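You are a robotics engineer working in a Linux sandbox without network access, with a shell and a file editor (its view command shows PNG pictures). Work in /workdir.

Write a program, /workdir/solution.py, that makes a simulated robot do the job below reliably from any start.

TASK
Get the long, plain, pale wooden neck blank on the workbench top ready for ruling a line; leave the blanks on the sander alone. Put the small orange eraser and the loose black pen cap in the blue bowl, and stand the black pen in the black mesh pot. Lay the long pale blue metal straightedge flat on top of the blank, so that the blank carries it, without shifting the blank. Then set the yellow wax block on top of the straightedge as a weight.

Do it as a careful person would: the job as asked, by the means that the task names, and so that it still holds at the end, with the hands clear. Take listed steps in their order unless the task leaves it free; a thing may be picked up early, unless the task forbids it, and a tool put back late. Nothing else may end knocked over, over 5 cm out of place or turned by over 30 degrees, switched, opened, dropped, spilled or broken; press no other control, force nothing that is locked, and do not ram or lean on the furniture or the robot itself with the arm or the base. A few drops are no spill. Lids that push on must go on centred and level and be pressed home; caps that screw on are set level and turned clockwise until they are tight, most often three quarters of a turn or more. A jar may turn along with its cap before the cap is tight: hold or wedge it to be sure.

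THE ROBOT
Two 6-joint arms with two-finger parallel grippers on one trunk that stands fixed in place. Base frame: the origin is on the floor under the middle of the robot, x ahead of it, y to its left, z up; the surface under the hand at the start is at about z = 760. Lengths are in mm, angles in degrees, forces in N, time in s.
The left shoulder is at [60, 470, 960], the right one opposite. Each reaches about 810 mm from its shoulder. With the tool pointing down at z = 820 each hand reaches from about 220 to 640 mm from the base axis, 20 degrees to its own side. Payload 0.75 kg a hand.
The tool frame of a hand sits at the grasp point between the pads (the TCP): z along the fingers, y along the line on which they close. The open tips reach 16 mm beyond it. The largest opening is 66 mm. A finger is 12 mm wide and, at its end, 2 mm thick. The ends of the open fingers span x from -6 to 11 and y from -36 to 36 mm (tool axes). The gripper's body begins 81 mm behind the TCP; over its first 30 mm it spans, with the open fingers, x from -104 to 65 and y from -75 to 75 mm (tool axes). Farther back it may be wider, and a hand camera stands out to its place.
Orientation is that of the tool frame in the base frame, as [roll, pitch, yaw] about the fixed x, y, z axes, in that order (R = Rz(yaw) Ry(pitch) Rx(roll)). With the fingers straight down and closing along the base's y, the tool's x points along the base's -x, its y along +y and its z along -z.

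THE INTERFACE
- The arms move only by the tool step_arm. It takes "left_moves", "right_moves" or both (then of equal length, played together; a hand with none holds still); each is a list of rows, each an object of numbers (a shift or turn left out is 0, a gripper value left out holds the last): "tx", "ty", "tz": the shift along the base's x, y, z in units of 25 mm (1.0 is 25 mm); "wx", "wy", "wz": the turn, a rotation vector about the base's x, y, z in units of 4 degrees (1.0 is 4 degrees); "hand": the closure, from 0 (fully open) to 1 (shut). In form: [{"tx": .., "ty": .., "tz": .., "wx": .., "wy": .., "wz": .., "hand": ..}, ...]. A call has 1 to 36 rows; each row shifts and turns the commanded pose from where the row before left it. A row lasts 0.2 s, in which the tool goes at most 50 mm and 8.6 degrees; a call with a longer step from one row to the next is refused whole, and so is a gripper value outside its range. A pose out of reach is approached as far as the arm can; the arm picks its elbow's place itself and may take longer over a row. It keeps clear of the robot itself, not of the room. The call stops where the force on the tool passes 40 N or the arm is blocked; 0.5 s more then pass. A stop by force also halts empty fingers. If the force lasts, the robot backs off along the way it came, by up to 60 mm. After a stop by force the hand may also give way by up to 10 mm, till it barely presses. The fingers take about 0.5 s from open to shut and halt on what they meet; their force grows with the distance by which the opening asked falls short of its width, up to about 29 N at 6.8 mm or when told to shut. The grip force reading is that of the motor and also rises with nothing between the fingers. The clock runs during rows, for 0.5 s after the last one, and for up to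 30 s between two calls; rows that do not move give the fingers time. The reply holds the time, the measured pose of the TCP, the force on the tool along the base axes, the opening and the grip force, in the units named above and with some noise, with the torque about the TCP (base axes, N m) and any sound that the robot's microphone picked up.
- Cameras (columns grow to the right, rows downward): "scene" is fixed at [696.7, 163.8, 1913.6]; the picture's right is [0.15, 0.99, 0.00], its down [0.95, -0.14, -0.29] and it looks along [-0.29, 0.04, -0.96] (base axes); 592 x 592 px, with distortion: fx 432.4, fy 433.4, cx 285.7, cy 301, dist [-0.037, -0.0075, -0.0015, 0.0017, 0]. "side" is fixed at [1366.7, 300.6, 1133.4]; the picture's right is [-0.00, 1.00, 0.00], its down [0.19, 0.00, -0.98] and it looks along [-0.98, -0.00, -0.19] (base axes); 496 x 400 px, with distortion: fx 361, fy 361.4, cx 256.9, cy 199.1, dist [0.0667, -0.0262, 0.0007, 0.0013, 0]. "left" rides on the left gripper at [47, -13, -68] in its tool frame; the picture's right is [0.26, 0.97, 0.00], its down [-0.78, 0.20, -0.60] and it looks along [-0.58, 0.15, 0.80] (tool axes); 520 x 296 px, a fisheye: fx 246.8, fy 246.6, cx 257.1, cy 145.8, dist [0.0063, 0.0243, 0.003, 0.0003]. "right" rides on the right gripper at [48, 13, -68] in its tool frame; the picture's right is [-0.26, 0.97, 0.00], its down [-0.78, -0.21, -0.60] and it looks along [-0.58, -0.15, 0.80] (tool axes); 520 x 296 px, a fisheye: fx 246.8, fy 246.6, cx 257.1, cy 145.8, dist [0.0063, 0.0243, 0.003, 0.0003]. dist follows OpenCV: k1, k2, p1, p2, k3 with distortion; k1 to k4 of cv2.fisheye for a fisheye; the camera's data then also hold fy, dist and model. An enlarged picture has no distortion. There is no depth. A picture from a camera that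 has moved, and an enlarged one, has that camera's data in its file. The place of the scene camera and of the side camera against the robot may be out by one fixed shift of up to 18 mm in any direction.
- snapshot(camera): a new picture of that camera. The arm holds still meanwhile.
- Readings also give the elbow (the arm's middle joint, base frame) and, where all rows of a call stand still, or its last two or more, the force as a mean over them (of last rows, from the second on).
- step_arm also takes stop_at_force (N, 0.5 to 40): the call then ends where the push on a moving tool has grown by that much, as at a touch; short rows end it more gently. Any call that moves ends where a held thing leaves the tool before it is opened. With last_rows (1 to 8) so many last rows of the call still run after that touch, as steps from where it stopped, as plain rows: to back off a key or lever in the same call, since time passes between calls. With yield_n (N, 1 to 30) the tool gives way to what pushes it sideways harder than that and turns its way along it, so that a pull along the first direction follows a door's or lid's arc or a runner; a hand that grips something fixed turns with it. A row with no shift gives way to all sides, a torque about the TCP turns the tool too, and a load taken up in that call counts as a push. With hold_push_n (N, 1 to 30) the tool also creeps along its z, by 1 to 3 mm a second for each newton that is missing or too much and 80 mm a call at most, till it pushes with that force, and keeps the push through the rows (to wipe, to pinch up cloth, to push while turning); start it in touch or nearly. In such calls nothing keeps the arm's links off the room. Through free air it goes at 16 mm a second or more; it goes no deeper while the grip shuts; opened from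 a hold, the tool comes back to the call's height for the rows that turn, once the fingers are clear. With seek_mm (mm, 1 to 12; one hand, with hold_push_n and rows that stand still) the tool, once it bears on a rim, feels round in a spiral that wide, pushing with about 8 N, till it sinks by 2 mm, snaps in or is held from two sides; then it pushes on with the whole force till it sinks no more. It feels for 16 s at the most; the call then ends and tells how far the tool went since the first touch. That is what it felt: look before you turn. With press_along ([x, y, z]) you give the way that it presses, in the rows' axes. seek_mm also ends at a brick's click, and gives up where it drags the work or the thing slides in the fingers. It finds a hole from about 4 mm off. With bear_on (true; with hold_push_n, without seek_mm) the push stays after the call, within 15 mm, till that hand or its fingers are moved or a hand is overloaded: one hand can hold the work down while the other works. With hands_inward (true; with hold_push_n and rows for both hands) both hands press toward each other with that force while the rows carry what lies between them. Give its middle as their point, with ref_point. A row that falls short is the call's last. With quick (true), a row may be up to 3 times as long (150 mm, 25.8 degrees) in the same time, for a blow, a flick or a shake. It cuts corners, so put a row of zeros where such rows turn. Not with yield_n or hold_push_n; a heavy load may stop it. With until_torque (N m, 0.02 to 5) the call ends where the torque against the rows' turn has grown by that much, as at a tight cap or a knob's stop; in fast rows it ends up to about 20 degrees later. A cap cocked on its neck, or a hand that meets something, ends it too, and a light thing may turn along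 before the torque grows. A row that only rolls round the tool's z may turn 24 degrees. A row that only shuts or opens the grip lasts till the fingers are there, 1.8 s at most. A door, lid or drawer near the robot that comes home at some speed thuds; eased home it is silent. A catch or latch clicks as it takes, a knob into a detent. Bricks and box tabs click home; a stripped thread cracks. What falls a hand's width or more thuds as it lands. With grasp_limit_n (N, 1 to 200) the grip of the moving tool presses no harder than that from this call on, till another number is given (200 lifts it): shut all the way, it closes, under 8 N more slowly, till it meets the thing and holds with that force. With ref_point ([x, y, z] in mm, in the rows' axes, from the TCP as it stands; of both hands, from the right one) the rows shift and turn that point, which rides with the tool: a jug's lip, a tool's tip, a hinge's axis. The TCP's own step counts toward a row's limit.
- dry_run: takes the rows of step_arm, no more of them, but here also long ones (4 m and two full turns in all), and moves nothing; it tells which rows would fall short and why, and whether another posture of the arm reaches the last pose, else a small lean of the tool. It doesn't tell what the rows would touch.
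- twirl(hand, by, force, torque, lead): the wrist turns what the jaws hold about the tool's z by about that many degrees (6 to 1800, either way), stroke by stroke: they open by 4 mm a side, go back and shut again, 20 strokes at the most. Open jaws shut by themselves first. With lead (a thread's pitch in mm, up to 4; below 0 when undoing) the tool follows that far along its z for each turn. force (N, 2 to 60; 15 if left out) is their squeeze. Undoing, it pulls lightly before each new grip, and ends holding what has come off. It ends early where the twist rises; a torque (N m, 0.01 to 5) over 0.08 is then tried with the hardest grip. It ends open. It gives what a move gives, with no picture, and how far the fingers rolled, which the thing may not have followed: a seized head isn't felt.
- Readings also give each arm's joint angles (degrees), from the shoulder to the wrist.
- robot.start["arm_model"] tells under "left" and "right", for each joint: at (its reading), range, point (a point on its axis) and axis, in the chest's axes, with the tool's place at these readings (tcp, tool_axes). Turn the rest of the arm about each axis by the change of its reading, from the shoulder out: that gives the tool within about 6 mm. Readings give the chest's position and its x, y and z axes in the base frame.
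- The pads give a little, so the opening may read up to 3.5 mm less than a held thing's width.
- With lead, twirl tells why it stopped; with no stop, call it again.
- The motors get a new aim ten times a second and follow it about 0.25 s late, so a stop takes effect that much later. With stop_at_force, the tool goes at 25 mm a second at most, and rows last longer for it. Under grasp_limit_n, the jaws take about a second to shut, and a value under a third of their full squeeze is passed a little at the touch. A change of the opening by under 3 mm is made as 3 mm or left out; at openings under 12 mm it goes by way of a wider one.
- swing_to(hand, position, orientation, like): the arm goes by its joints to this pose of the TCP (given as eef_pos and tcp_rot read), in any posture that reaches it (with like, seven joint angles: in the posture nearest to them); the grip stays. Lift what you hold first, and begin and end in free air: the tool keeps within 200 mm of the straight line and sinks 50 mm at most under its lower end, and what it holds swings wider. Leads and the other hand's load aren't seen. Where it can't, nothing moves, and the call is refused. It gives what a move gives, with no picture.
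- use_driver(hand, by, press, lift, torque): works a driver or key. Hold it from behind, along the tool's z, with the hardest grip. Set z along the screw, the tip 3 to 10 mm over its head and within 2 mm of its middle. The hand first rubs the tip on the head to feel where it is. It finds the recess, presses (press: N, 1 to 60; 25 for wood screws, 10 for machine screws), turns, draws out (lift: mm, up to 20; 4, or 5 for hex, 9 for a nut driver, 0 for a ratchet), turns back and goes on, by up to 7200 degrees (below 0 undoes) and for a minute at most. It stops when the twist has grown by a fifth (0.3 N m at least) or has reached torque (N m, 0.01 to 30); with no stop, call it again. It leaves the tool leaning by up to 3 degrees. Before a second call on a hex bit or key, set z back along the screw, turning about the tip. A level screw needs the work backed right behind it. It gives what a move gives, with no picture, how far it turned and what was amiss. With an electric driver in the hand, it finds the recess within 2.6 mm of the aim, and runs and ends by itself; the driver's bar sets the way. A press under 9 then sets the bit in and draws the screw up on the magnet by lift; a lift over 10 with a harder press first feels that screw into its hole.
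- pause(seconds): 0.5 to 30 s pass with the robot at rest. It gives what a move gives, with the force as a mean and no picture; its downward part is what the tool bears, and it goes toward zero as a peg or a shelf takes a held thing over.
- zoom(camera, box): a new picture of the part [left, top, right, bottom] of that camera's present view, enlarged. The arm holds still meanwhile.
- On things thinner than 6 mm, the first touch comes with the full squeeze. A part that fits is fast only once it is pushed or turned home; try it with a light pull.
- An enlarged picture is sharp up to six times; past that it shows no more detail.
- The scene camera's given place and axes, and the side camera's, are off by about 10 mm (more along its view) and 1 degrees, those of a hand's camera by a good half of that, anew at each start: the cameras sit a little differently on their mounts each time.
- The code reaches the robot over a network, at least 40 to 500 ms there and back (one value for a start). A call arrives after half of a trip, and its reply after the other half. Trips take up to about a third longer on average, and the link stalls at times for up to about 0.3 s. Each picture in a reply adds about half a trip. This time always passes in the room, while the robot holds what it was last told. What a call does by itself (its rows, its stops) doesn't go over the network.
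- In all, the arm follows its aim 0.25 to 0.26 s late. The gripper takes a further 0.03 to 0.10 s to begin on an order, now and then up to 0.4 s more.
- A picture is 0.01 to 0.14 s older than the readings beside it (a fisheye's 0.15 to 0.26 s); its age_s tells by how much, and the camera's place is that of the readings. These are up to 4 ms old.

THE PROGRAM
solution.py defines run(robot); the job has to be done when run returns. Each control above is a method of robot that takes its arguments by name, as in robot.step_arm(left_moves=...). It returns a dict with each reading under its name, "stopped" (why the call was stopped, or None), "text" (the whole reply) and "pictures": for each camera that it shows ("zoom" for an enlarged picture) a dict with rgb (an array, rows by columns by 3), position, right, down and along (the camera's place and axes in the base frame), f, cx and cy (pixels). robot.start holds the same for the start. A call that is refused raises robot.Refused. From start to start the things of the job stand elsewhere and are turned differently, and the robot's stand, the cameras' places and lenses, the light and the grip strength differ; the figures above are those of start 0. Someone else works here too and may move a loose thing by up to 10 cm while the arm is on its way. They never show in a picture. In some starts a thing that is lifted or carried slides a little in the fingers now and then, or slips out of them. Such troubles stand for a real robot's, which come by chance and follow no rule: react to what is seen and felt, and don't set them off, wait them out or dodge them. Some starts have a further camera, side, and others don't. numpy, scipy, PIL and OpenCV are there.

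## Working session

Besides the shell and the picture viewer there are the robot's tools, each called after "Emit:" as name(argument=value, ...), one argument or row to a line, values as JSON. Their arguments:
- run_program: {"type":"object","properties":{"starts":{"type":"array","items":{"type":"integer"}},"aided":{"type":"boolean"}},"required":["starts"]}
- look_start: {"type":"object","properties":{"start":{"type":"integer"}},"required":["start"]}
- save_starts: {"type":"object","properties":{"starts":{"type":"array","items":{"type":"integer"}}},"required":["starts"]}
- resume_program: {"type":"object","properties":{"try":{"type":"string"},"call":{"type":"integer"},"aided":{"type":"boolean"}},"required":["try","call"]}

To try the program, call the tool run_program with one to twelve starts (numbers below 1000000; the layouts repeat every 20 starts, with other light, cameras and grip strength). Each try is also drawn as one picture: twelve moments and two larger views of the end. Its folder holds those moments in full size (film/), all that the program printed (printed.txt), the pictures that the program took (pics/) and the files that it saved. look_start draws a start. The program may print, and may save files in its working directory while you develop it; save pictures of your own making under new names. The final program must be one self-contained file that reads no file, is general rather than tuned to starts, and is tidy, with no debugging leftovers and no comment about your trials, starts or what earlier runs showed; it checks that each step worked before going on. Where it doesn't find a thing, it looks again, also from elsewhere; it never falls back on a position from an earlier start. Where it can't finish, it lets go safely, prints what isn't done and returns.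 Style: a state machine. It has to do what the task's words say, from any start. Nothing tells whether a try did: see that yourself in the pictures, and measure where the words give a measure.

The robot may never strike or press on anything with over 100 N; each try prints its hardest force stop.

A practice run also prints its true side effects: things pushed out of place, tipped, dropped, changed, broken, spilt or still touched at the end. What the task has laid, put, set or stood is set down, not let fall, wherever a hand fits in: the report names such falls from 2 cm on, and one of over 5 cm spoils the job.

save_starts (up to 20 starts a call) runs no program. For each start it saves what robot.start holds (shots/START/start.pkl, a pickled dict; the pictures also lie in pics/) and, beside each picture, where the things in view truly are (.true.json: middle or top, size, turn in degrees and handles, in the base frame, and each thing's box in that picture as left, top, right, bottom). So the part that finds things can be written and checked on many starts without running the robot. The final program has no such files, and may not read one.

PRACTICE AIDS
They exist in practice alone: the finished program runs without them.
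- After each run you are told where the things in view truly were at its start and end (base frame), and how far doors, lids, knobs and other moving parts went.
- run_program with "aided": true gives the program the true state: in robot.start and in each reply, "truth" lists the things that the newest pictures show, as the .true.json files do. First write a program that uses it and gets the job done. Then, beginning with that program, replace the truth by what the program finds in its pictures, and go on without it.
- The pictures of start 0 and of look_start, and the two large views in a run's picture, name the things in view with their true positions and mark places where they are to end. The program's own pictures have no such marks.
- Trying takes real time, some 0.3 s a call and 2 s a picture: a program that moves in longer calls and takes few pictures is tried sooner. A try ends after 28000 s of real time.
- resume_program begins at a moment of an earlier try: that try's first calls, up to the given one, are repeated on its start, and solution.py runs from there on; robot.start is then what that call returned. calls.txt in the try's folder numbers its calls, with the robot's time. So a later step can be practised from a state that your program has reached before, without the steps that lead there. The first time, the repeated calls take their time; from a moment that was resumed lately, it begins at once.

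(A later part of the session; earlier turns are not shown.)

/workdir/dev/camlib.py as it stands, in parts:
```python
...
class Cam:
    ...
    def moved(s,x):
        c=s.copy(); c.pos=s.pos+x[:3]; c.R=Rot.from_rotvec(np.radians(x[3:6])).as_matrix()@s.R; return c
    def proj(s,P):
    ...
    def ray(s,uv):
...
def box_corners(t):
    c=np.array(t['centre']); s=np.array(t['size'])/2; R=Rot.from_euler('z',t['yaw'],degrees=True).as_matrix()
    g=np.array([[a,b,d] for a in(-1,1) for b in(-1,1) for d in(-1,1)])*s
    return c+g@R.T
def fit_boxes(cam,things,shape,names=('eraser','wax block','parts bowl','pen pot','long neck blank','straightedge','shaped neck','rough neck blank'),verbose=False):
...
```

View /workdir/view/a.png

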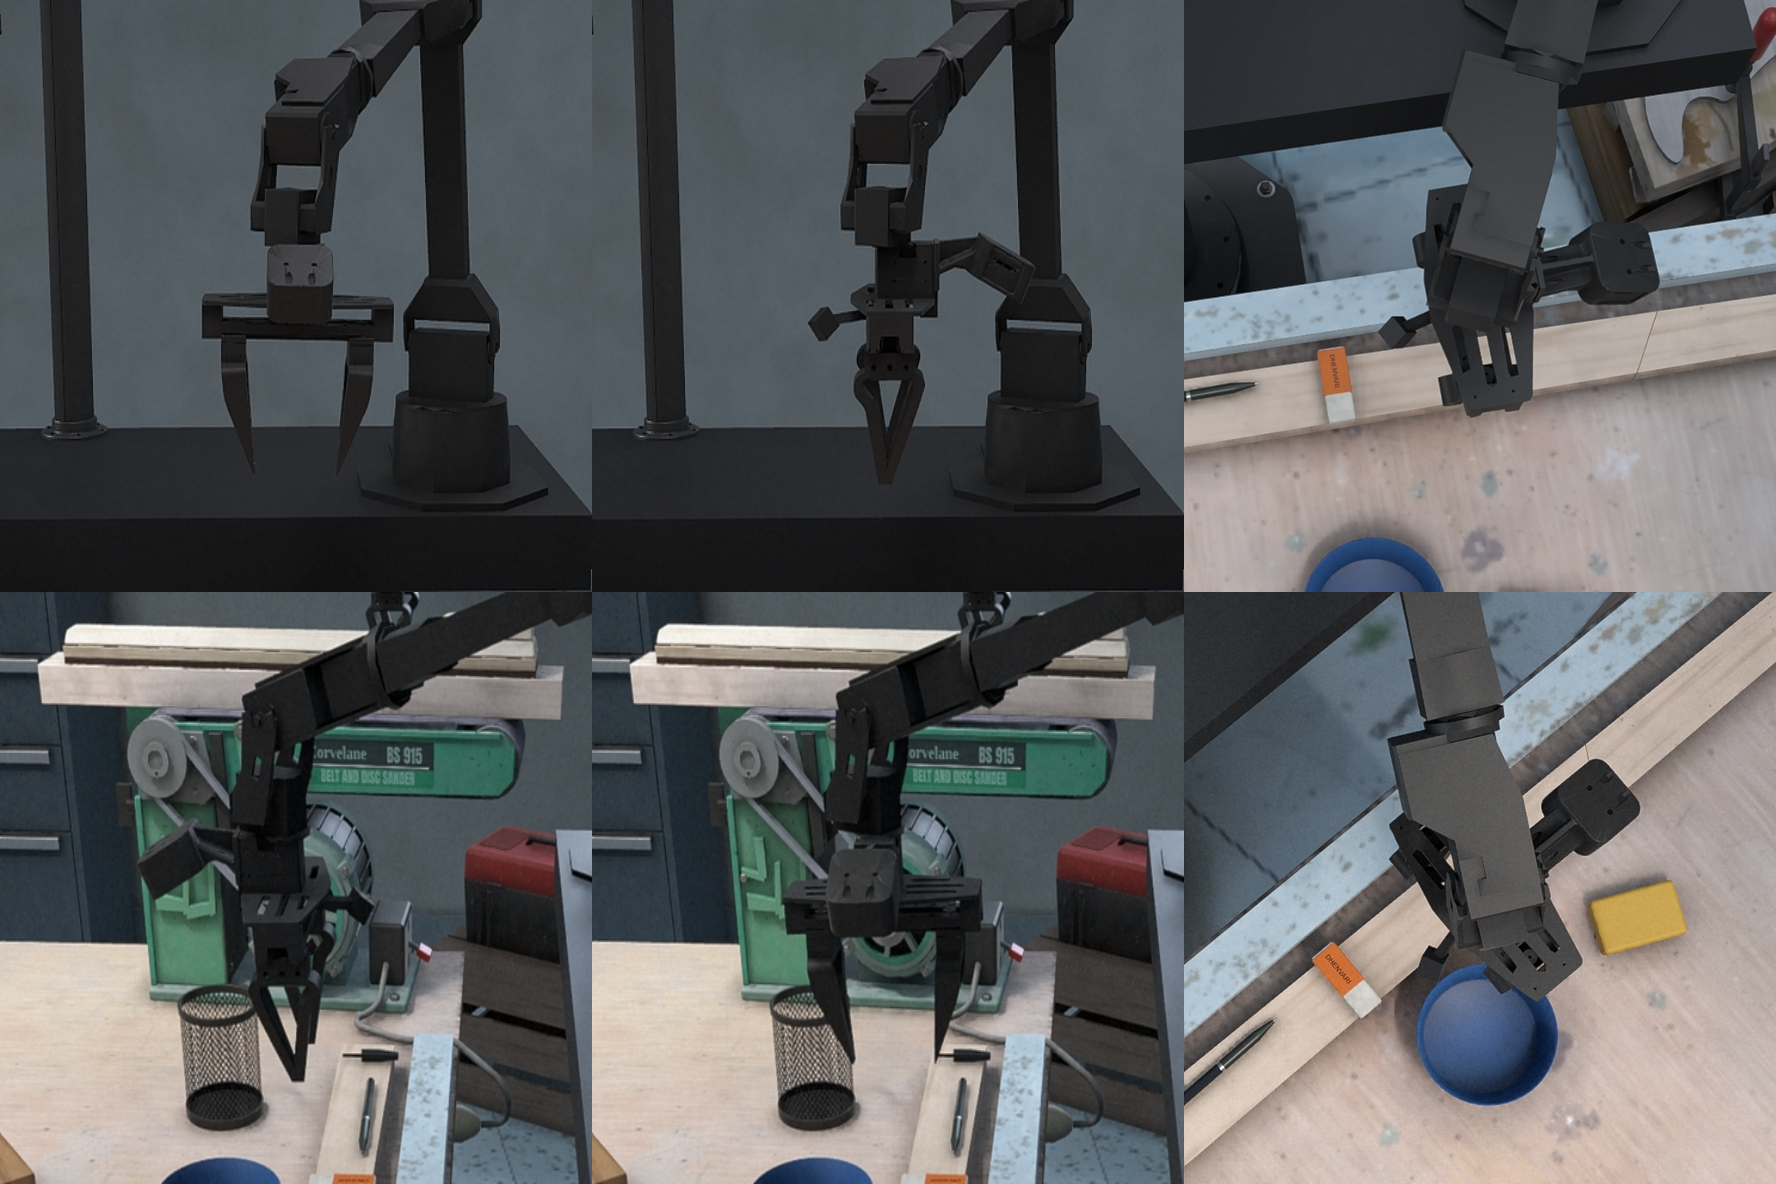

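```bash
cd /workdir/dev; cat > v2.py <<'EOF'
from camlib import *
def ortho(cam,z,x0,x1,y0,y1,res):
    xs=np.arange(x0,x1,res); ys=np.arange(y0,y1,res)
    X,Y=np.meshgrid(xs,ys,indexing='ij'); P=np.stack([X,Y,np.full_like(X,z)],-1)
    uv=cam.proj(P).astype(np.float32)
    H,W=cam.rgb.shape[:2]
    ok=(uv[...,0]>0)&(uv[...,0]<W-1)&(uv[...,1]>0)&(uv[...,1]<H-1)&(((P-cam.pos)@cam.R[:,2])>0)
    im=cv2.remap(cam.rgb,uv[...,0],uv[...,1],cv2.INTER_CUBIC); im[~ok]=0
    return im,ok
if __name__=='__main__':
  out=[]
  for st in (0,1,3):
    L=pickle.load(open(f'../runs/003_start{st}/log.pkl','rb'))
    Z=[Cam(r['pictures']['zoom']) for t,r in L if t=='zoomscene'][:3]
    M=None
    for c in Z:
        im,ok=ortho(c,782.,250,750,-200,960,0.75)
        if M is None: M=im
        else: M[ok]=im[ok]
    out.append(M)
  cv2.imwrite('../view/a.png',np.vstack(out)[...,::-1])
EOF
python3 v2.py
```

```text
(no output)
```

View /workdir/view/a.png

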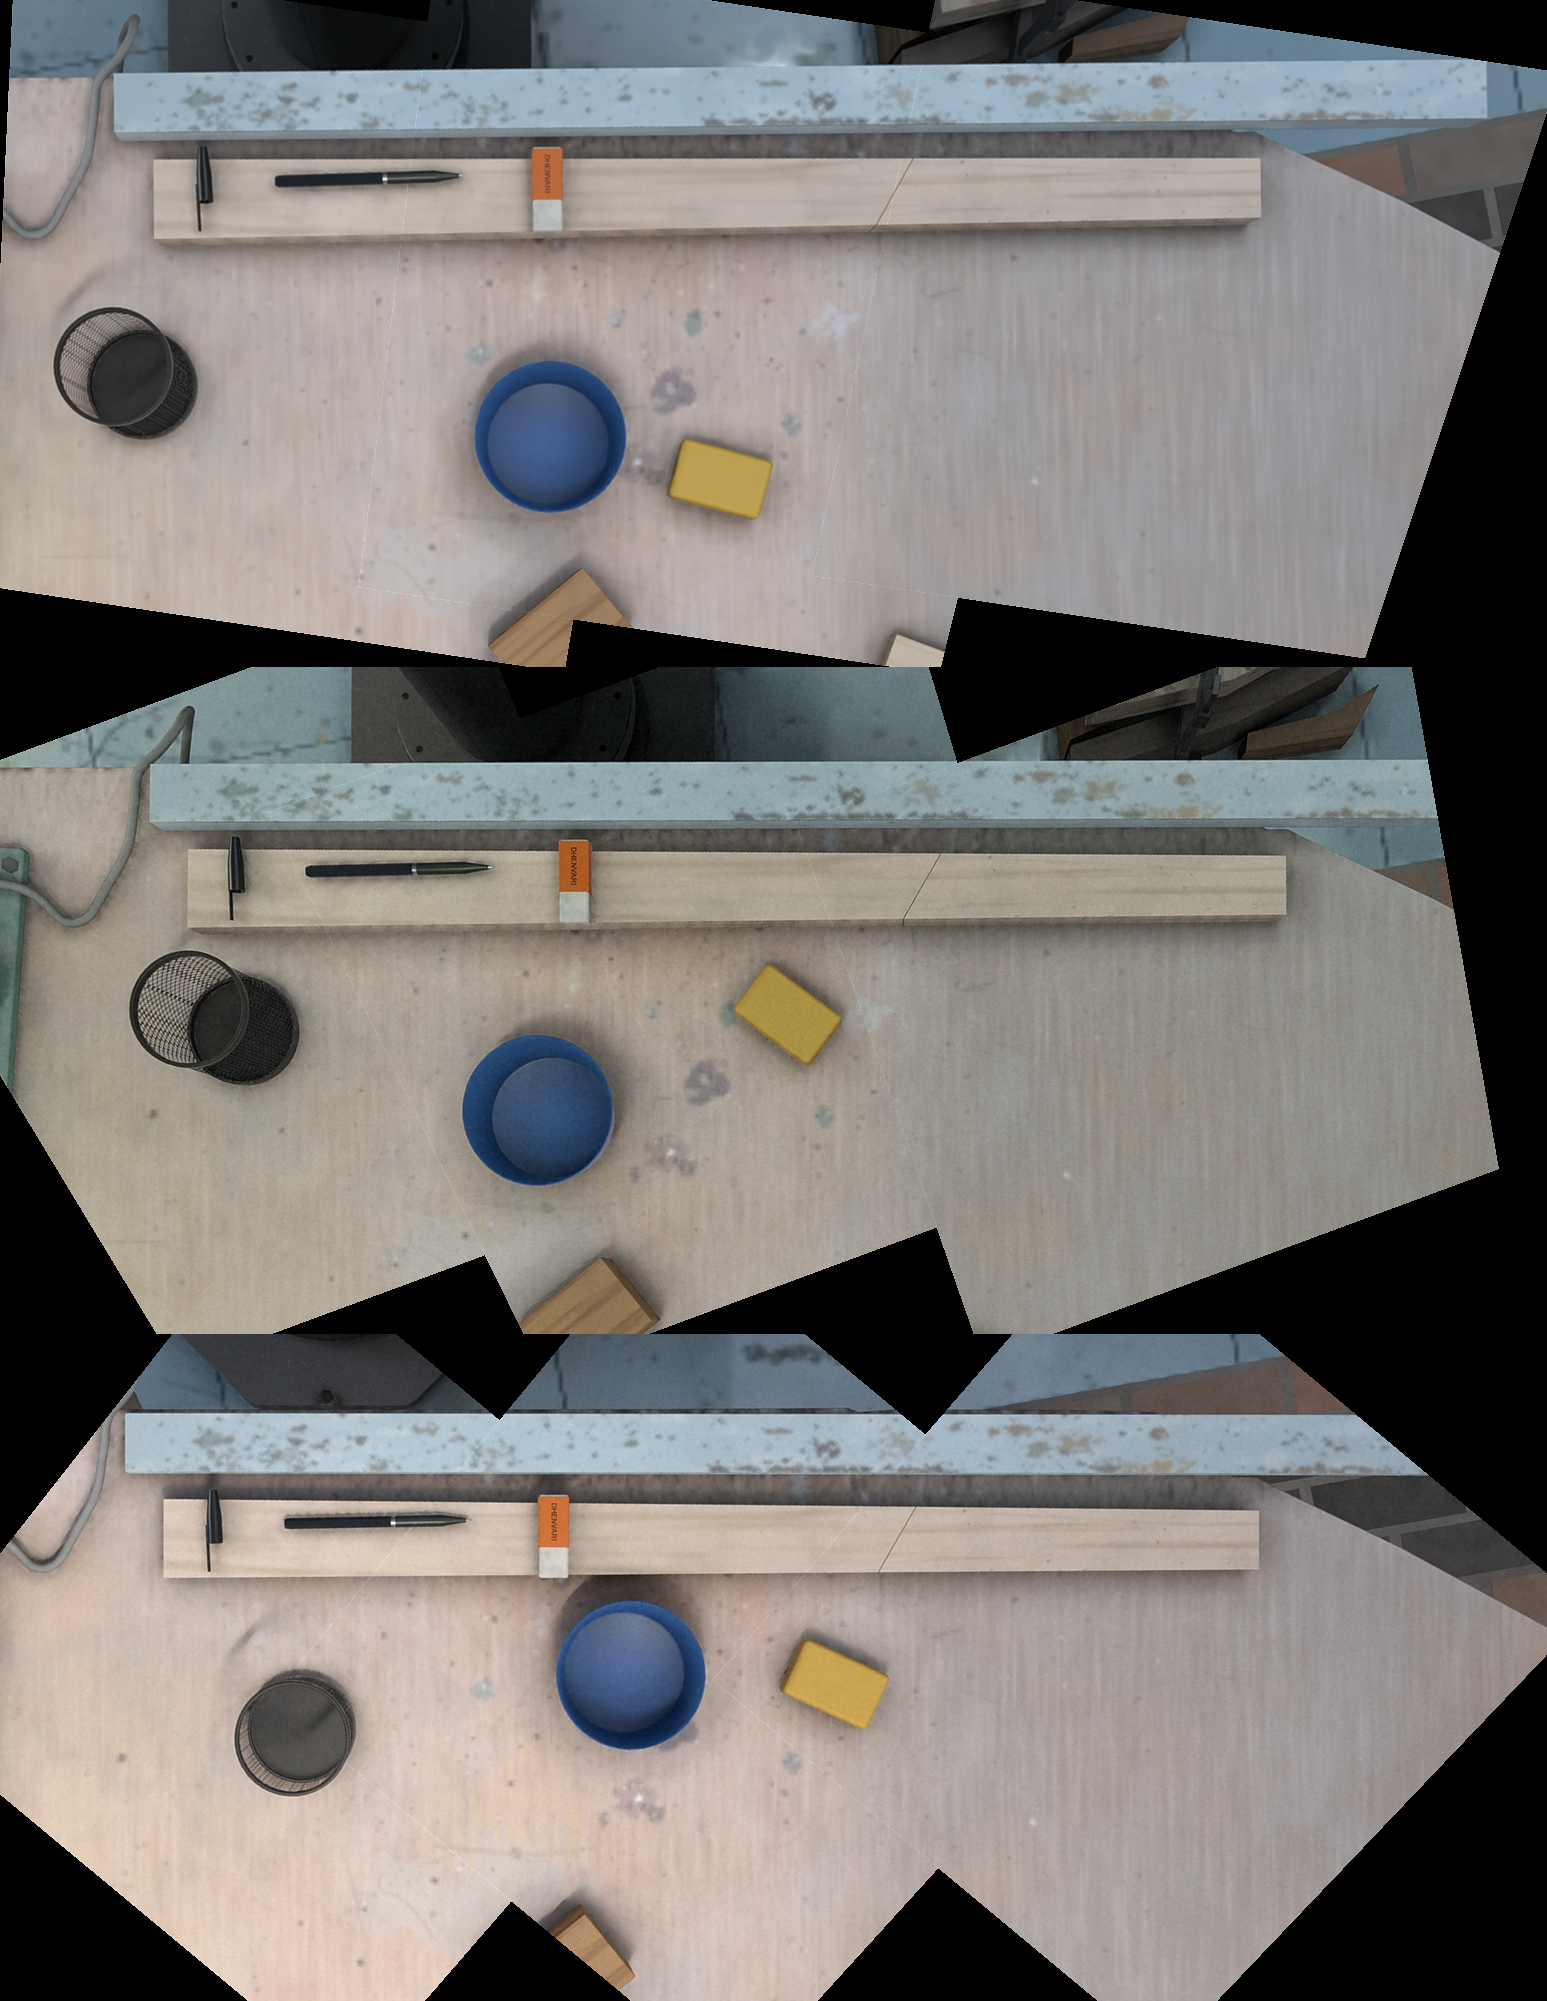

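```bash
cd /workdir/dev; cat > gt.py <<'EOF'
# development only: true camera poses from truth + pictures
from camlib import *
from v2 import ortho
from scipy.ndimage import map_coordinates, gaussian_filter
def T(things,n): return next((t for t in things if t['name']==n),None)
def model_edges(things):
    """points with outward normals on top edges"""
    P=[];N=[]
    b=T(things,'long neck blank'); s=T(things,'straightedge')
    bx,by=b['centre'][:2]; sx,sy=s['centre'][:2]
    for t in np.linspace(-500,500,60):
        P.append([sx-22,sy+t,782]); N.append([-1,0,0])
    for t in np.linspace(-405,405,60):
        w=(59+(45-59)*(t+411)/822)/2
        P.append([bx-w,by+t,782]); N.append([-1,0,0])
    for t in np.linspace(-18,18,10):
        P.append([sx+t,sy-510,782]); N.append([0,-1,0]); P.append([sx+t,sy+510,782]); N.append([0,1,0])
        P.append([bx+t,by-411,782]); N.append([0,-1,0]); P.append([bx+t,by+411,782]); N.append([0,1,0])
    w=T(things,'parts bowl')
    for a in np.linspace(0,2*np.pi,40,endpoint=False):
        n=np.array([np.cos(a),np.sin(a),0]); P.append(np.array([*w['centre'][:2],810])+n*55); N.append(n)
    return np.array(P,float),np.array(N,float)
def fit_scene(base,zooms,things):
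    x,_=fit_boxes(base,things,base.rgb.shape,names=('eraser','wax block','long neck blank','straightedge'))
    # re-fit with a tight prior
    def r0(x):
        c=base.moved(x); out=[]
        for n in ('eraser','wax block','long neck blank','straightedge','parts bowl'):
            t=T(things,n)
            if t is None: continue
            uv=c.proj(box_corners(t)); b=np.r_[uv.min(0),uv.max(0)]; B=np.array(t['box'],float)
            if n=='parts bowl': out.append((b[:2]+b[2:]-B[:2]-B[2:])/2)
            else: out.append((b-B)*((B>0)&(B<591)))
        return np.concatenate(out+[x[:3]/15,x[3:]/1])
    x=least_squares(r0,np.zeros(6),loss='soft_l1').x
    P,N=model_edges(things)
    for rad in (6,3,2,1.5):
        obs=[]
        for z in zooms:
            c=z.moved(x); ts=np.arange(-rad,rad+.01,0.2)
            uv=c.proj(P[:,None]+N[:,None]*ts[None,:,None])
            ok=(uv.min((1,2))>2)&(uv.max((1,2))<589)
            im=gaussian_filter(z.rgb.astype(float),(0.7,0.7,0))
            v=np.stack([map_coordinates(im[...,k],[uv[...,1],uv[...,0]],order=1) for k in range(3)],-1)
            g=np.linalg.norm(np.gradient(v,axis=1),axis=-1)
            for i in np.where(ok)[0]:
                j=g[i].argmax()
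                if 0<j<len(ts)-1 and g[i,j]>1.5:
                    w=np.maximum(g[i]-0.6*g[i,j],0); tt=(w*ts).sum()/w.sum()
                    obs.append((z,i,c.proj(P[i]+N[i]*tt)))
        def res(x):
            out=[]
            for z in zooms:
                o=[q for q in obs if q[0] is z]
                if not o: continue
                I=[q[1] for q in o]; uv=np.array([q[2] for q in o]); c=z.moved(x)
                d=c.ray(uv); h=c.pos+d*((P[I,2]-c.pos[2])/d[:,2])[:,None]
                out.append(((h-P[I])*N[I]).sum(1))
            return np.concatenate(out+[x[:3]/15*.3,x[3:]/1*.3])
        r=least_squares(res,x,loss='cauchy',f_scale=0.4); x=r.x
    return x,np.median(np.abs(r.fun))
def height_map(things,X,Y,campos):
    H=np.full(X.shape,np.nan); b=T(things,'long neck blank'); s=T(things,'straightedge')
    bx,by=b['centre'][:2]; sx,sy=s['centre'][:2]
    H[(X>bx+45)&(Y>by-480)&(Y<by+600)]=760
    H[(np.abs(X-sx)<22)&(np.abs(Y-sy)<510)]=782
    return H
def band(im,ok,s1=1.0,s2=5.0):
    g=np.log(im.astype(np.float32).mean(-1)+20); m=ok.astype(np.float32)
    f=lambda s: cv2.GaussianBlur(g*m,(0,0),s)/np.maximum(cv2.GaussianBlur(m,(0,0),s),1e-3)
    return (f(s1)-f(s2))*m
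def finger_mask(rgb):
    g=cv2.GaussianBlur(rgb.max(-1),(0,0),1); m=(g<70).astype(np.uint8)
    return cv2.dilate(m,np.ones((5,5),np.uint8))>0
class Map:
    def __init__(s,zooms,things,res=1.0):
        s.res=res; s.box=(250,760,-200,960); s.layers={}
        xs=np.arange(s.box[0],s.box[1],res); ys=np.arange(s.box[2],s.box[3],res); X,Y=np.meshgrid(xs,ys,indexing='ij'); s.X,s.Y=X,Y
        b=T(things,'long neck blank'); st=T(things,'straightedge'); bx,by=b['centre'][:2]; sx,sy=st['centre'][:2]
        for z in (760.,782.):
            M=np.zeros(X.shape+(3,),np.uint8); OK=np.zeros(X.shape,bool)
            for c in zooms:
                im,ok=ortho(c,z,*s.box,res); ok=cv2.erode(ok.astype(np.uint8),np.ones((3,3)))>0; M[ok]=im[ok]; OK|=ok
            if z==760:
                OK&=(X>bx+40)&(Y>by-480)&(X>bx+(Y-by-411)*0.5)
                for n,r in (('parts bowl',75),('pen pot',85),('wax block',55)):
                    t=T(things,n); OK&=np.hypot(X-t['centre'][0],Y-t['centre'][1])>r
                OK&=np.hypot(X-bx-329,Y-by+112)>75
            else: OK&=((np.abs(X-sx)<20)&(np.abs(Y-sy)<508))|((np.abs(X-bx)<21)&(Y>by-100)&(Y<by+408))
            s.layers[z]=(band(M,OK),OK)
    def match(s,cam,rad,half=16):
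        fm=finger_mask(cam.rgb); out=[]
        for z,(B,OK) in s.layers.items():
            P=np.stack([s.X,s.Y,np.full_like(s.X,z)],-1); uv=cam.proj(P).astype(np.float32); H,W=fm.shape
            d=P-cam.pos; dist=np.linalg.norm(d,axis=-1)
            ok=(uv[...,0]>1)&(uv[...,0]<W-2)&(uv[...,1]>1)&(uv[...,1]<H-2)&(dist**2/(cam.pos[2]-z)/cam.fx<3.5)
            ok&=cv2.remap(fm.astype(np.uint8),uv[...,0],uv[...,1],cv2.INTER_NEAREST)==0
            im=cv2.remap(cam.rgb,uv[...,0],uv[...,1],cv2.INTER_CUBIC)
            if rad<=6: ok&=cv2.dilate(OK.astype(np.uint8),np.ones((3,3)))>0
            A=band(im,ok)
            both=cv2.boxFilter((ok&OK).astype(np.float32),-1,(2*half+1,)*2)
            for i in range(half+rad,B.shape[0]-half-rad,half*3//4):
                for j in range(half+rad,B.shape[1]-half-rad,half):
                    if both[i,j]<0.85: continue
                    sc=cv2.matchTemplate(A[i-half-rad:i+half+rad+1,j-half-rad:j+half+rad+1],B[i-half:i+half+1,j-half:j+half+1],cv2.TM_CCOEFF_NORMED)
                    a,b=np.unravel_index(sc.argmax(),sc.shape)
                    if sc[a,b]<0.5 or min(a,b)==0 or max(a,b)==2*rad: continue
                    da=(sc[a-1,b]-sc[a+1,b])/(2*(sc[a-1,b]+sc[a+1,b]-2*sc[a,b])); db=(sc[a,b-1]-sc[a,b+1])/(2*(sc[a,b-1]+sc[a,b+1]-2*sc[a,b]))
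                    Q=P[i,j]+np.array([a+da-rad,b+db-rad,0])*s.res
                    out.append(np.r_[P[i,j],cam.proj(Q),sc[a,b]])
        return np.array(out).reshape(-1,6)
    def locate(s,cam,x0):
        x=np.array(x0,float); rng=np.random.default_rng(0)
        for it,rad in enumerate((25,12,5,3)):
            m=s.match(cam.moved(x),rad)
            if len(m)<8: return None,0,0
            f=lambda x,m: (cam.moved(x).proj(m[:,:3])-m[:,3:5])
            if it<2:
                J=np.stack([(f(x+e*1e-2,m)-f(x,m))/1e-2 for e in np.eye(6)],-1); r=f(x,m); best=(-1,None)
                for _ in range(600):
                    I=rng.choice(len(m),3,replace=False); A=J[I].reshape(-1,6); dx=-np.linalg.solve(A.T@A+np.diag([.005]*3+[.05]*3),A.T@r[I].ravel())
                    n=(np.linalg.norm(r+J@dx,axis=1)<2.5).sum()
                    if n>best[0]: best=(n,dx)
                x=x+best[1]
            x=least_squares(lambda x:np.r_[f(x,m).ravel(),x[:3]/50,x[3:]/20],x,loss='cauchy',f_scale=0.6).x
            e=np.linalg.norm(f(x,m),axis=1)
        s.last=m[e<1.2]
        return x,(e<1.2).sum(),len(m)
if __name__=='__main__':
    import sys
    for d in sys.argv[1:]:
        L=pickle.load(open(f'../runs/{d}/log.pkl','rb'))
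        r=next(r for t,r in L if t=='scene'); base=Cam(r['pictures']['scene']); things=r['truth']
        Z=[Cam(r['pictures']['zoom']) for t,r in L if t=='zoomscene'][:3]
        xs,e=fit_scene(base,Z,things); print(d,'scene',xs,e)
        M=Map([z.moved(xs) for z in Z],things); res=[]; x0=np.zeros(6)
        for k,(t,r) in enumerate(L):
            if t=='move': mv=r
            if t=='left':
                cam=Cam(r['pictures']['left']); x,n,m=M.locate(cam,x0*0)
                if x is None or n<0.5*m: 
                    x2,n2,m2=M.locate(cam,x0)
                    if n2>n: x,n,m=x2,n2,m2
                if x is not None and n>0.5*m: x0=x
                print(np.round(mv['left_eef_pos']),np.round(mv['left_tcp_rot']),x,n,m)
                if x is not None: res.append(dict(mv={k:v for k,v in mv.items() if k!='truth'},cam=cam,x=x,n=n,m=m,pts=M.last))
        pickle.dump(dict(scene=xs,views=res,arm=L[0][1]['arm_model']),open(f'gt_{d}.pkl','wb'))
EOF
python3 -c "
import pickle
L=pickle.load(open('../runs/003_start0/log.pkl','rb'))
r=next(r for t,r in L if t=='scene'); print(r.keys(), type(r['truth']), str(r['truth'])[:300])"
time python3 gt.py 003_start0
```

```text
dict_keys(['stopped', 'text', 'taken', 'truth', 'pictures']) <class 'list'> [{'name': 'eraser', 'centre': [398.0, 211.0, 788.0], 'size': [62.0, 22.0, 12.0], 'yaw': 0.0, 'tilt': 0, 'foot_top_z': [782.0, 794.0]}, {'name': 'parts bowl', 'centre': [583.0, 211.0, 785.0], 'size': [110.0, 107.0, 50.0], 'yaw': -76.0, 'tilt': 0, 'foot_top_z': [760.0, 810.0]}, {'name': 'pen cap', 'ce
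numpy/_core/fromnumeric.py:3860: RuntimeWarning: Mean of empty slice.
  return _methods._mean(a, axis=axis, dtype=dtype,
numpy/_core/_methods.py:144: RuntimeWarning: invalid value encountered in scalar divide
  ret = ret.dtype.type(ret / rcount)
Traceback (most recent call last):
  File "/workdir/dev/gt.py", line 135, in <module>
    xs,e=fit_scene(base,Z,things); print(d,'scene',xs,e)
         ~~~~~~~~~^^^^^^^^^^^^^^^
  File "/workdir/dev/gt.py", line 35, in fit_scene
    x=least_squares(r0,np.zeros(6),loss='soft_l1').x
      ~~~~~~~~~~~~~^^^^^^^^^^^^^^^^^^^^^^^^^^^^^^^
  File "/workdir/dev/gt.py", line 31, in r0
    uv=c.proj(box_corners(t)); b=np.r_[uv.min(0),uv.max(0)]; B=np.array(t['box'],float)
                                                                        ~^^^^^^^
KeyError: 'box'

real	0m0.569s
user	0m0.659s
sys	0m0.064s
```

```bash
cd /workdir/dev; python3 - <<'EOF'
s=open('gt.py').read()
s=s.replace("things=r['truth']\n","things=json.load(open(f'../shots/{d.split(\"start\")[1]}/pics/000_scene.true.json'))['things']\n")
open('gt.py','w').write(s)
EOF
time python3 gt.py 003_start0 2>&1 | tail -30
```

```text
003_start0 scene [  6.03   1.05 -11.63  -0.1    0.26  -0.55] 0.10778338192528736
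[ 416.  300. 1049.] [180.  -0. 180.] [-4.67 -0.6   1.41 -1.38  0.02 -0.85] 488 488
[419. 298. 953.] [-180.    1.  180.] [-4.18 -1.18  1.41 -1.3  -0.02 -0.35] 383 383
[396. 214. 879.] [180.  -0. 180.] [-4.35 -1.91  1.45 -1.24  0.24 -0.1 ] 105 106
[396. 382. 850.] [180.  -1. 180.] [-3.64 -1.61  0.52 -0.98 -0.42  0.16] 201 202
[395. 598. 900.] [-180.    0.  180.] [-3.7   0.64 -0.45 -0.46 -1.14 -0.04] 361 363
[327. 401. 898.] [-178.    0.   91.] [-1.69  2.55 -0.91 -1.4  -1.04  0.06] 192 192
[328. 401. 845.] [-180.    1.   90.] [-1.62  3.11 -1.1  -1.13 -1.14  0.31] 120 122
[396. 399. 861.] [-179.    1.   90.] [-1.36  3.84 -1.43 -1.29 -1.15  0.16] 197 197
[395. 401. 890.] [180.  -1. 180.] [-3.75 -1.18  0.32 -1.05 -0.45  0.01] 292 293
[330. 400. 898.] [179.   1. -90.] [ 0.93 -4.2   2.8  -1.78 -0.03  0.02] 119 119
[397. 401. 862.] [179.   1. -90.] [ 1.56 -3.66  1.97 -1.6  -0.12  0.14] 125 125
[518. 379. 899.] [ 180.   -0. -180.] [-3.79 -0.27  0.38 -1.16 -0.48 -0.3 ] 354 356
[519. 379. 862.] [-180.    0.  135.] [-3.51  2.49 -0.68 -1.15 -0.9  -0.15] 220 221
[535. 201. 917.] [-180.    0.  150.] [-3.85  1.71  0.5  -1.35 -0.09 -0.67] 277 279
[449. 100. 926.] [-179.   18.  130.] [-3.29  1.25 -0.43 -1.11 -0.33 -0.05] 208 208
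[392. -14. 855.] [-164.   11. -178.] [-3.35 -1.64  2.23 -0.98  0.5  -0.12] 89 91
[394. -17. 895.] [180.  30. 180.] [-4.84 -1.5  -0.56 -0.43  1.24 -0.34] 152 153
[383. 112. 864.] [-178.   19.   90.] [-0.54  2.4  -0.7  -1.45 -0.71  0.38] 150 150
[386. 113. 896.] [-179.    0.   90.] [-1.56  2.93 -0.49 -1.63  0.02 -0.34] 163 163
[421. 299. 939.] [180.  -1. 180.] [-4.14 -1.18  1.29 -1.33 -0.04 -0.32] 355 357
[387. 141. 902.] [-180.  -19.  -90.] [ 1.68 -3.45  4.77 -1.79  0.15 -0.02] 117 117
[421. 298. 939.] [ 180.   -1. -180.] [-4.23 -1.49  1.23 -1.33 -0.04 -0.32] 355 357
real	0m19.710s
user	0m18.680s
sys	0m1.976s
```

```bash
cd /workdir/dev; (python3 gt.py 003_start1 > o1.txt 2>&1 &  python3 gt.py 003_start3 > o3.txt 2>&1; wait); cat o1.txt o3.txt
```

```text
003_start1 scene [  9.36 -13.53 -10.21  -0.42   1.25  -0.04] 0.1214668916460937
[ 415.  300. 1048.] [ 180.   -0. -180.] [-8.19  9.23  4.58 -0.07 -1.23 -3.44] 392 395
[420. 299. 953.] [-180.    0. -180.] [-7.36  8.46  4.93 -0.07 -1.16 -3.65] 316 320
[396. 214. 879.] [ 180.   -0. -180.] [-7.79  7.19  5.12 -0.48 -1.01 -3.76] 132 134
[396. 381. 853.] [ 180.   -1. -180.] [-6.43  8.63  4.23  0.1  -1.07 -3.85] 201 204
[397. 598. 900.] [-180.    0. -180.] [-6.94 10.85  4.9   1.4  -0.58 -3.72] 303 304
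[329. 399. 896.] [-178.    0.   90.] [ 7.32  2.41  5.31  0.47 -1.56 -3.77] 187 187
[331. 399. 845.] [-179.    1.   90.] [ 7.2   1.86  5.13  0.47 -1.51 -3.92] 110 110
[396. 399. 861.] [-179.    1.   90.] [ 7.37  2.32  5.26  0.58 -1.52 -3.83] 182 184
[394. 401. 888.] [ 180.   -2. -180.] [-6.55  8.99  4.38  0.29 -1.04 -3.76] 265 269
[329. 401. 896.] [179.   1. -90.] [-12.79  -4.91   6.76  -0.39  -1.22  -3.77] 96 96
[394. 400. 860.] [179.   1. -90.] [-13.03  -5.29   5.87  -0.26  -1.3   -3.86] 123 123
[516. 379. 897.] [-180.    0. -180.] [-7.13  8.63  4.12  0.41 -1.08 -3.68] 320 326
[519. 379. 861.] [-180.    0.  135.] [ 1.06  8.14  4.41  0.63 -1.26 -3.69] 206 212
[538. 201. 914.] [-180.   -0.  150.] [-2.55  8.09  4.64 -0.03 -1.13 -3.44] 241 243
[450. 100. 931.] [-179.   18.  131.] [-0.36  6.96  4.44  0.23 -2.11 -3.25] 159 159
[391. -15. 854.] [-164.   11. -179.] [-10.06   6.28   4.05  -0.45  -1.68  -3.46] 22 22
[393. -18. 894.] [180.  30. 180.] [-12.52   4.84   7.07   0.3   -0.45  -3.48] 83 83
[384. 112. 863.] [-178.   19.   91.] [ 5.38  2.08  4.26 -0.31 -2.55 -3.17] 110 110
[387. 112. 896.] [-179.    0.   90.] [ 5.37  0.45  5.84 -0.56 -1.35 -3.6 ] 127 127
[420. 297. 938.] [180.  -1. 180.] [-7.25  8.62  4.68 -0.17 -1.13 -3.66] 272 274
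[389. 141. 900.] [-180.  -19.  -90.] [-14.57  -4.26   8.44  -0.87  -2.43  -3.25] 119 119
[421. 298. 937.] [ 180.   -1. -180.] [-7.26  8.64  5.   -0.21 -1.12 -3.66] 268 272
003_start3 scene [-6.78 -1.66  1.44 -0.06 -0.16  0.1 ] 0.07393763236757422
[ 415.  301. 1049.] [ 180.   -0. -180.] [-1.67  2.81  0.35  1.89 -0.67  0.32] 367 368
[418. 300. 954.] [-180.    0. -180.] [-1.48  2.37  0.24  1.79 -0.58 -0.05] 281 282
[394. 215. 878.] [ 180.   -0. -180.] [-1.22  1.35 -0.05  1.73 -0.75 -0.23] 117 117
[394. 380. 851.] [180.  -1. 180.] [-1.28  1.59 -0.21  1.72 -0.36 -0.49] 158 159
[396. 597. 899.] [-180.    0. -180.] [-1.45  1.32  0.93  1.56  0.38 -0.22] 290 291
[328. 400. 898.] [-178.    0.   90.] [ 2.8   0.37  0.81  0.52 -0.28 -0.31] 151 152
[330. 400. 845.] [-179.    0.   90.] [ 2.9  -0.05  0.54  0.31 -0.21 -0.52] 65 67
[396. 399. 859.] [-179.    1.   90.] [ 2.77 -0.4   0.56  0.49 -0.2  -0.42] 124 125
[393. 401. 889.] [180.  -2. 180.] [-1.63  1.89 -0.16  1.79 -0.29 -0.35] 244 247
[328. 400. 897.] [179.   1. -90.] [-2.73 -2.41 -0.53  1.77  0.89 -0.3 ] 52 53
[394. 399. 859.] [180.   1. -90.] [-2.91 -2.63 -0.84  1.71  0.99 -0.38] 78 79
[516. 380. 897.] [-180.   -0.  180.] [-1.64  1.37 -0.12  1.88 -0.33 -0.11] 330 332
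[517. 380. 859.] [-179.    0.  135.] [ 1.03  1.05  0.69  1.22 -0.48 -0.18] 232 235
[536. 202. 915.] [-180.   -0.  150.] [-0.39  1.34  0.69  1.51 -0.89  0.26] 348 353
[450. 102. 929.] [-179.   18.  130.] [ 0.78  1.65 -0.06  0.79 -1.03  0.12] 153 155
[392. -17. 853.] [-164.   11. -178.] [-2.06  0.03 -0.5   1.41 -0.86  0.28] 52 53
[393. -17. 895.] [180.  30. 180.] [-1.51  0.47  1.08  0.98 -1.61  0.67] 101 104
[383. 112. 864.] [-178.   19.   90.] [ 1.71 -0.28 -0.09  0.25 -0.47 -0.37] 88 88
[386. 113. 896.] [-179.   -0.   90.] [ 2.5   0.19  1.7   0.46 -0.95 -0.07] 196 198
[420. 298. 938.] [180.  -1. 180.] [-1.47  2.13 -0.1   1.86 -0.66 -0.12] 263 266
[389. 141. 901.] [-180.  -19.  -90.] [-4.18 -2.97 -0.3   1.55  0.64 -0.67] 99 100
[419. 298. 938.] [ 180.   -1. -180.] [-1.58  2.06  0.03  1.85 -0.62 -0.09] 267 267
```

```bash
cd /workdir/dev; cat > kin.py <<'EOF'
from camlib import *
def fk(arm,q,chest=np.array([0,0,960.])):
    R=np.eye(3); t=np.zeros(3); axes=[];pts=[]
    for a,p,q0,qi in zip(arm['axis'],arm['point'],arm['at'],q):
        a=np.array(a,float); p=np.array(p,float)
        axes.append(R@a); pts.append(R@p+t+chest)
        if not a.any(): continue
        Rj=Rot.from_rotvec(a/np.linalg.norm(a)*np.radians(qi-q0)).as_matrix()
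        t=t+R@(p-Rj@p); R=R@Rj
    return R@np.array(arm['tcp'])+t+chest, R@np.array(arm['tool_axes']).T, np.array(axes), np.array(pts)
if __name__=='__main__':
  import sys
  for d in sys.argv[1:]:
    G=pickle.load(open(f'gt_{d}.pkl','rb')); arm=G['arm']['left']; V=G['views']
    A=[];Y=[];E=[]
    for v in V:
        q=v['mv']['left_joint angles']; p,R,ax,pt=fk(arm,q); c=v['cam'].pos
        E.append(p-v['mv']['left_eef_pos'])
        J=np.array([np.r_[np.radians(1)*np.cross(ax[j],c-pt[j]),ax[j]] for j in (0,1,3,4,5,6)]).T
        M=np.zeros((6,6)); M[:3,:3]=R; M[3:,3:]=R
        # gravity moment arms
        ms=[(pt[1]+pt[3])/2,(pt[3]+pt[5])/2,(pt[5]+p)/2]
        tq=lambda j,k: sum(np.cross(m-pt[j],[0,0,-1])@ax[j] for m in ms[k:])/300
        Gv=np.stack([J[:,1]*tq(1,0),J[:,2]*tq(3,1),J[:,3]*tq(4,2),J[:,4]*tq(5,2)],1)
        f=np.array(v['mv']['left_force']); tau=np.array(v['mv']['left_wrist_torque'])
        Fr=np.stack([J[:,k]*(ax[j]@(np.cross((p-pt[j])/1000,f)+tau)) for k,j in enumerate((0,1,3,4,5,6))],1)
        A.append(np.hstack([J,M,Gv,Fr,np.eye(6)])); Y.append(v['x'])
    A=np.array(A);Y=np.array(Y); W=np.array([1,1,1,3,3,3.])
    print(d,'fk err',np.abs(E).max(0))
    for name,I in (('offs+mount',list(range(12))),('+grav',list(range(16))),('+grav+force',list(range(22))),('+grav+base',list(range(16))+list(range(22,28)))):
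        a=(A[:,:,I]*W[:,None]).reshape(-1,len(I)); y=(Y*W).ravel()
        x=np.linalg.solve(a.T@a+np.eye(len(I))*0.02,a.T@y); r=Y-A[:,:,I]@x
        print(' ',name,'rms',np.sqrt((r**2).mean(0)),'\n     offs',x[:6],'mount',x[6:12],'rest',x[12:])
EOF
python3 kin.py 003_start0 003_start1 003_start3
```

```text
003_start0 fk err [0.45 0.57 0.55]
  offs+mount rms [0.51 0.79 0.51 0.05 0.04 0.05] 
     offs [-0.38 -0.38  0.41  1.59 -0.94 -0.54] mount [ 4.13 -0.44 -0.01 -0.47  0.14  0.67] rest []
  +grav rms [0.55 0.75 0.44 0.05 0.05 0.04] 
     offs [-0.37 -0.64  0.51  1.58 -0.84 -0.89] mount [ 4.   -0.73  0.54 -0.47  0.13  0.32] rest [ 0.08 -0.1   0.7  -0.68]
  +grav+force rms [0.41 0.56 0.43 0.06 0.06 0.09] 
     offs [-0.43 -0.83  0.44  1.59 -0.66 -0.94] mount [ 3.91 -0.86  1.62 -0.48  0.13  0.31] rest [ 0.11 -0.1  -0.08 -0.22 -0.13 -0.    0.   -0.09 -0.    0.25]
  +grav+base rms [0.15 0.2  0.32 0.02 0.04 0.03] 
     offs [-0.48 -0.06 -0.07  1.61 -0.68 -0.77] mount [ 3.67 -0.77 -0.11 -0.49  0.16  0.66] rest [ 0.02 -0.19 -0.08 -0.4  -3.14  0.89 -0.89  0.02  0.08  0.1 ]
003_start1 fk err [0.63 0.55 0.6 ]
  offs+mount rms [0.87 1.5  0.96 0.15 0.09 0.1 ] 
     offs [ 0.68 -1.01  1.09 -0.63 -1.49 -0.76] mount [ 4.    9.04 -4.   -0.05  0.38  1.97] rest []
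  +grav rms [0.94 1.39 0.79 0.16 0.09 0.08] 
     offs [ 0.69 -1.57  1.28 -0.63 -1.26 -0.18] mount [ 3.99  9.52 -2.86 -0.05  0.36  2.54] rest [ 0.17 -0.19  1.61 -2.69]
  +grav+force rms [0.74 1.19 0.78 0.16 0.1  0.16] 
     offs [ 0.61 -1.79  1.15 -0.6  -1.05 -1.54] mount [ 3.54  8.24 -1.59 -0.06  0.36  1.25] rest [ 0.2  -0.15  0.61 -2.29 -0.16 -0.01  0.   -0.11 -0.01 -0.31]
  +grav+base rms [0.26 0.34 0.51 0.04 0.05 0.06] 
     offs [ 0.31 -0.47 -0.12 -0.89 -1.29 -3.95] mount [ 2.51  6.21 -4.43 -0.09  0.37 -0.71] rest [ 0.04 -0.06  0.3  -0.02 -7.06  0.03 -1.68 -0.11  0.56  0.24]
003_start3 fk err [0.5  0.55 0.61]
  offs+mount rms [0.53 0.57 0.32 0.08 0.08 0.04] 
     offs [ 0.46  0.02 -0.47 -1.16  0.94 -2.3 ] mount [ 0.3  -0.04  1.76 -0.62 -0.59 -3.09] rest []
  +grav rms [0.4  0.58 0.28 0.07 0.08 0.04] 
     offs [ 0.47  0.15 -0.04 -1.14  0.9  -2.11] mount [ 0.45  0.23  1.28 -0.64 -0.59 -2.9 ] rest [-0.02 -0.33  0.13 -0.92]
  +grav+force rms [0.41 0.56 0.27 0.07 0.08 0.04] 
     offs [ 0.47  0.17 -0.03 -1.14  0.88 -2.  ] mount [ 0.48  0.33  1.15 -0.64 -0.6  -2.8 ] rest [-0.02 -0.33  0.44 -1.01  0.01  0.01 -0.01 -0.1   0.01  0.15]
  +grav+base rms [0.2  0.34 0.27 0.03 0.04 0.04] 
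     offs [ 0.35 -0.33  0.06 -1.27  0.74 -0.58] mount [ 0.88  1.62 -0.46 -0.61 -0.64 -1.27] rest [ 0.04 -0.24 -0.35 -0.44  0.21 -1.52 -2.85  0.05  0.34  0.03]
```

```bash
cd /workdir/dev; cat >> kin.py <<'EOF'
def ik(arm,p,R,q0):
    q=np.array(q0,float); I=[0,1,3,4,5,6]
    for _ in range(30):
        pp,RR,ax,pt=fk(arm,q); e=np.r_[p-pp,200*Rot.from_matrix(R@RR.T).as_rotvec()]
        J=np.array([np.r_[np.cross(ax[j],pp-pt[j]),200*ax[j]] for j in I]).T
        q[I]+=np.degrees(np.linalg.solve(J.T@J+np.eye(6),J.T@e))
    return q
EOF
python3 - <<'EOF'
from kin import *
I=[0,1,3,4,5,6]
for st in (0,):
    L=pickle.load(open(f'../runs/003_start{st}/log.pkl','rb')); arm=L[0][1]['arm_model']['left']; prev=np.array(L[0][1]['left_joint angles'])
    for t,r in L:
        if t!='move': continue
        q=np.array(r['left_joint angles']); qr=ik(arm,np.array(r['left_eef_pos']),Rot.from_euler('xyz',r['left_tcp_rot'],degrees=True).as_matrix(),q); qc=ik(arm,*r['cmd'],q)
        p,R,ax,pt=fk(arm,q); f=np.array(r['left_mean force']); tau=np.array(r['left_wrist_torque'])
        tq=np.array([ax[j]@(np.cross((p-pt[j])/1000,f)+tau) for j in I])
        print('dq',np.round(q-prev)[I].astype(int),' cmd-read',(qc-qr)[I],' tq',tq)
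        prev=q
EOF
```

```text
dq [ 38  -6 -10   0  16  -7]  cmd-read [ 0.33 -0.7   0.38  0.01 -0.09  0.03]  tq [-0.05  1.53  2.6   0.02  0.08  0.02]
dq [25  1 -2  0  0  0]  cmd-read [-0.31  0.44 -0.04 -0.   -0.4  -0.41]  tq [-0.06  0.71  4.23  0.04  2.61  0.02]
dq [-46   2   8   0 -10  23]  cmd-read [-0.26  0.85 -0.35  0.28 -0.45 -0.03]  tq [ 0.13  0.34  2.75 -0.    2.   -0.  ]
dq [-10  20 -12   0  -7 -10]  cmd-read [-0.41  0.47 -0.88  0.18  0.09 -0.41]  tq [ 0.08  1.26  4.94 -0.03  3.31  0.04]
dq [  0   3  15   0 -18   0]  cmd-read [-0.38  0.57 -0.16  0.18  0.17 -0.34]  tq [-0.11 -2.09 -1.95 -0.17  0.09 -0.04]
dq [12 10  0  0 -9 12]  cmd-read [ 0.06  0.7  -1.27  0.2   0.31 -0.03]  tq [-0.1   1.12  5.07 -0.01  3.35 -0.02]
dq [-23  -8  20   0 -10 -23]  cmd-read [ 0.25 -1.2  -0.56 -0.04  0.43  0.38]  tq [ 0.27  0.22 -4.59  0.03 -2.63 -0.02]
dq [-36  -4  -5   0   8 -36]  cmd-read [ 0.26  0.86 -1.11 -0.58  0.16  0.65]  tq [ 0.21  1.19  4.58 -0.02  2.09 -0.01]
dq [ 35 -13  17   0  -2 -54]  cmd-read [ 0.61 -0.77  0.35 -0.79 -1.38  0.34]  tq [-0.3  -0.09 -4.59 -0.06 -2.48  0.02]
dq [  0   7   5   0 -13  -1]  cmd-read [ 0.68  1.05  0.08 -1.27 -1.43  1.58]  tq [-0.   -1.67 -1.76  0.04  0.11  0.02]
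dq [ -2   8 -16   0   8  -2]  cmd-read [ 0.25  0.31 -0.17 -1.21 -0.86  0.9 ]  tq [0.19 0.73 4.34 0.2  2.05 0.09]
dq [ 0 -3 -2 -1  6 91]  cmd-read [-0.1  -0.97 -1.03  0.04  0.67 -0.01]  tq [-0.27  2.9   1.64 -0.06 -0.55  0.02]
dq [  3 -11  12  -1  -1  94]  cmd-read [-0.45 -1.2   0.76  0.67 -0.95 -0.72]  tq [-0.26  0.02 -4.38 -0.13 -2.97 -0.01]
dq [ -3  14 -10   0  -5  -3]  cmd-read [-0.27  0.3   0.09  0.68 -1.22 -0.68]  tq [0.13 0.73 4.13 0.25 2.65 0.06]
dq [ -1  16 -34   1  17 -91]  cmd-read [-0.23  0.16 -0.51  0.08  0.23 -0.35]  tq [0.39 1.49 5.56 0.2  3.18 0.06]
dq [  0   3   3   1  -6 -46]  cmd-read [ 0.15  0.31 -0.14 -0.77 -0.04  0.19]  tq [-0.01 -2.83 -2.35  0.1  -0.2   0.06]
dq [ 18  13 -35   0  21  34]  cmd-read [-0.02  1.51 -3.28 -0.3   1.97 -0.09]  tq [-0.11  2.73  6.44 -0.19  4.66 -0.02]
dq [ 13 -16  27   3 -29  -8]  cmd-read [ 0.09 -2.41 -0.24 -0.55  0.47  0.13]  tq [-0.35 -0.16 -5.48 -0.04 -3.69 -0.01]
dq [13 14 -9 -4 -6 65]  cmd-read [-0.14  0.36 -1.55  0.95  0.33 -0.8 ]  tq [-0.32  1.35  5.62 -0.01  4.02  0.04]
dq [  9   3 -10 -29  16  18]  cmd-read [ 0.03  0.15 -1.19  0.34  0.53 -0.41]  tq [-2.43  1.64  5.76  0.59  4.31  0.04]
dq [ -23  -18   36   50  -17 -134]  cmd-read [ 0.13 -1.61 -0.56 -1.21  0.08  1.09]  tq [ 0.03  2.04 -0.13 -0.15 -1.1  -0.04]
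dq [  6   4 -16 -20  22  17]  cmd-read [ 0.45  0.36 -1.37 -0.98  0.83  0.76]  tq [-0.04  1.43  5.48 -0.01  3.28  0.  ]
dq [-22 -17  19  -1   0  68]  cmd-read [-0.17 -1.55 -0.1   0.07  0.62  0.11]  tq [ 0.29  0.15 -4.84  0.19 -3.74 -0.01]
dq [ 14   7   0  18 -18  94]  cmd-read [-0.44  0.12  0.56  1.7  -0.94 -1.53]  tq [-0.28 -2.57 -2.04  0.05 -0.08 -0.11]
dq [-14  -6   0 -18  19 -94]  cmd-read [-0.15 -1.8   0.24 -0.03  0.36 -0.44]  tq [ 0.15 -0.05 -5.01  0.21 -3.66  0.08]
dq [ 0  0  0 -1  1 90]  cmd-read [-0.47 -1.75  0.43  0.65 -0.86 -0.6 ]  tq [-0.12  2.58  2.79  0.04  0.43  0.02]
```

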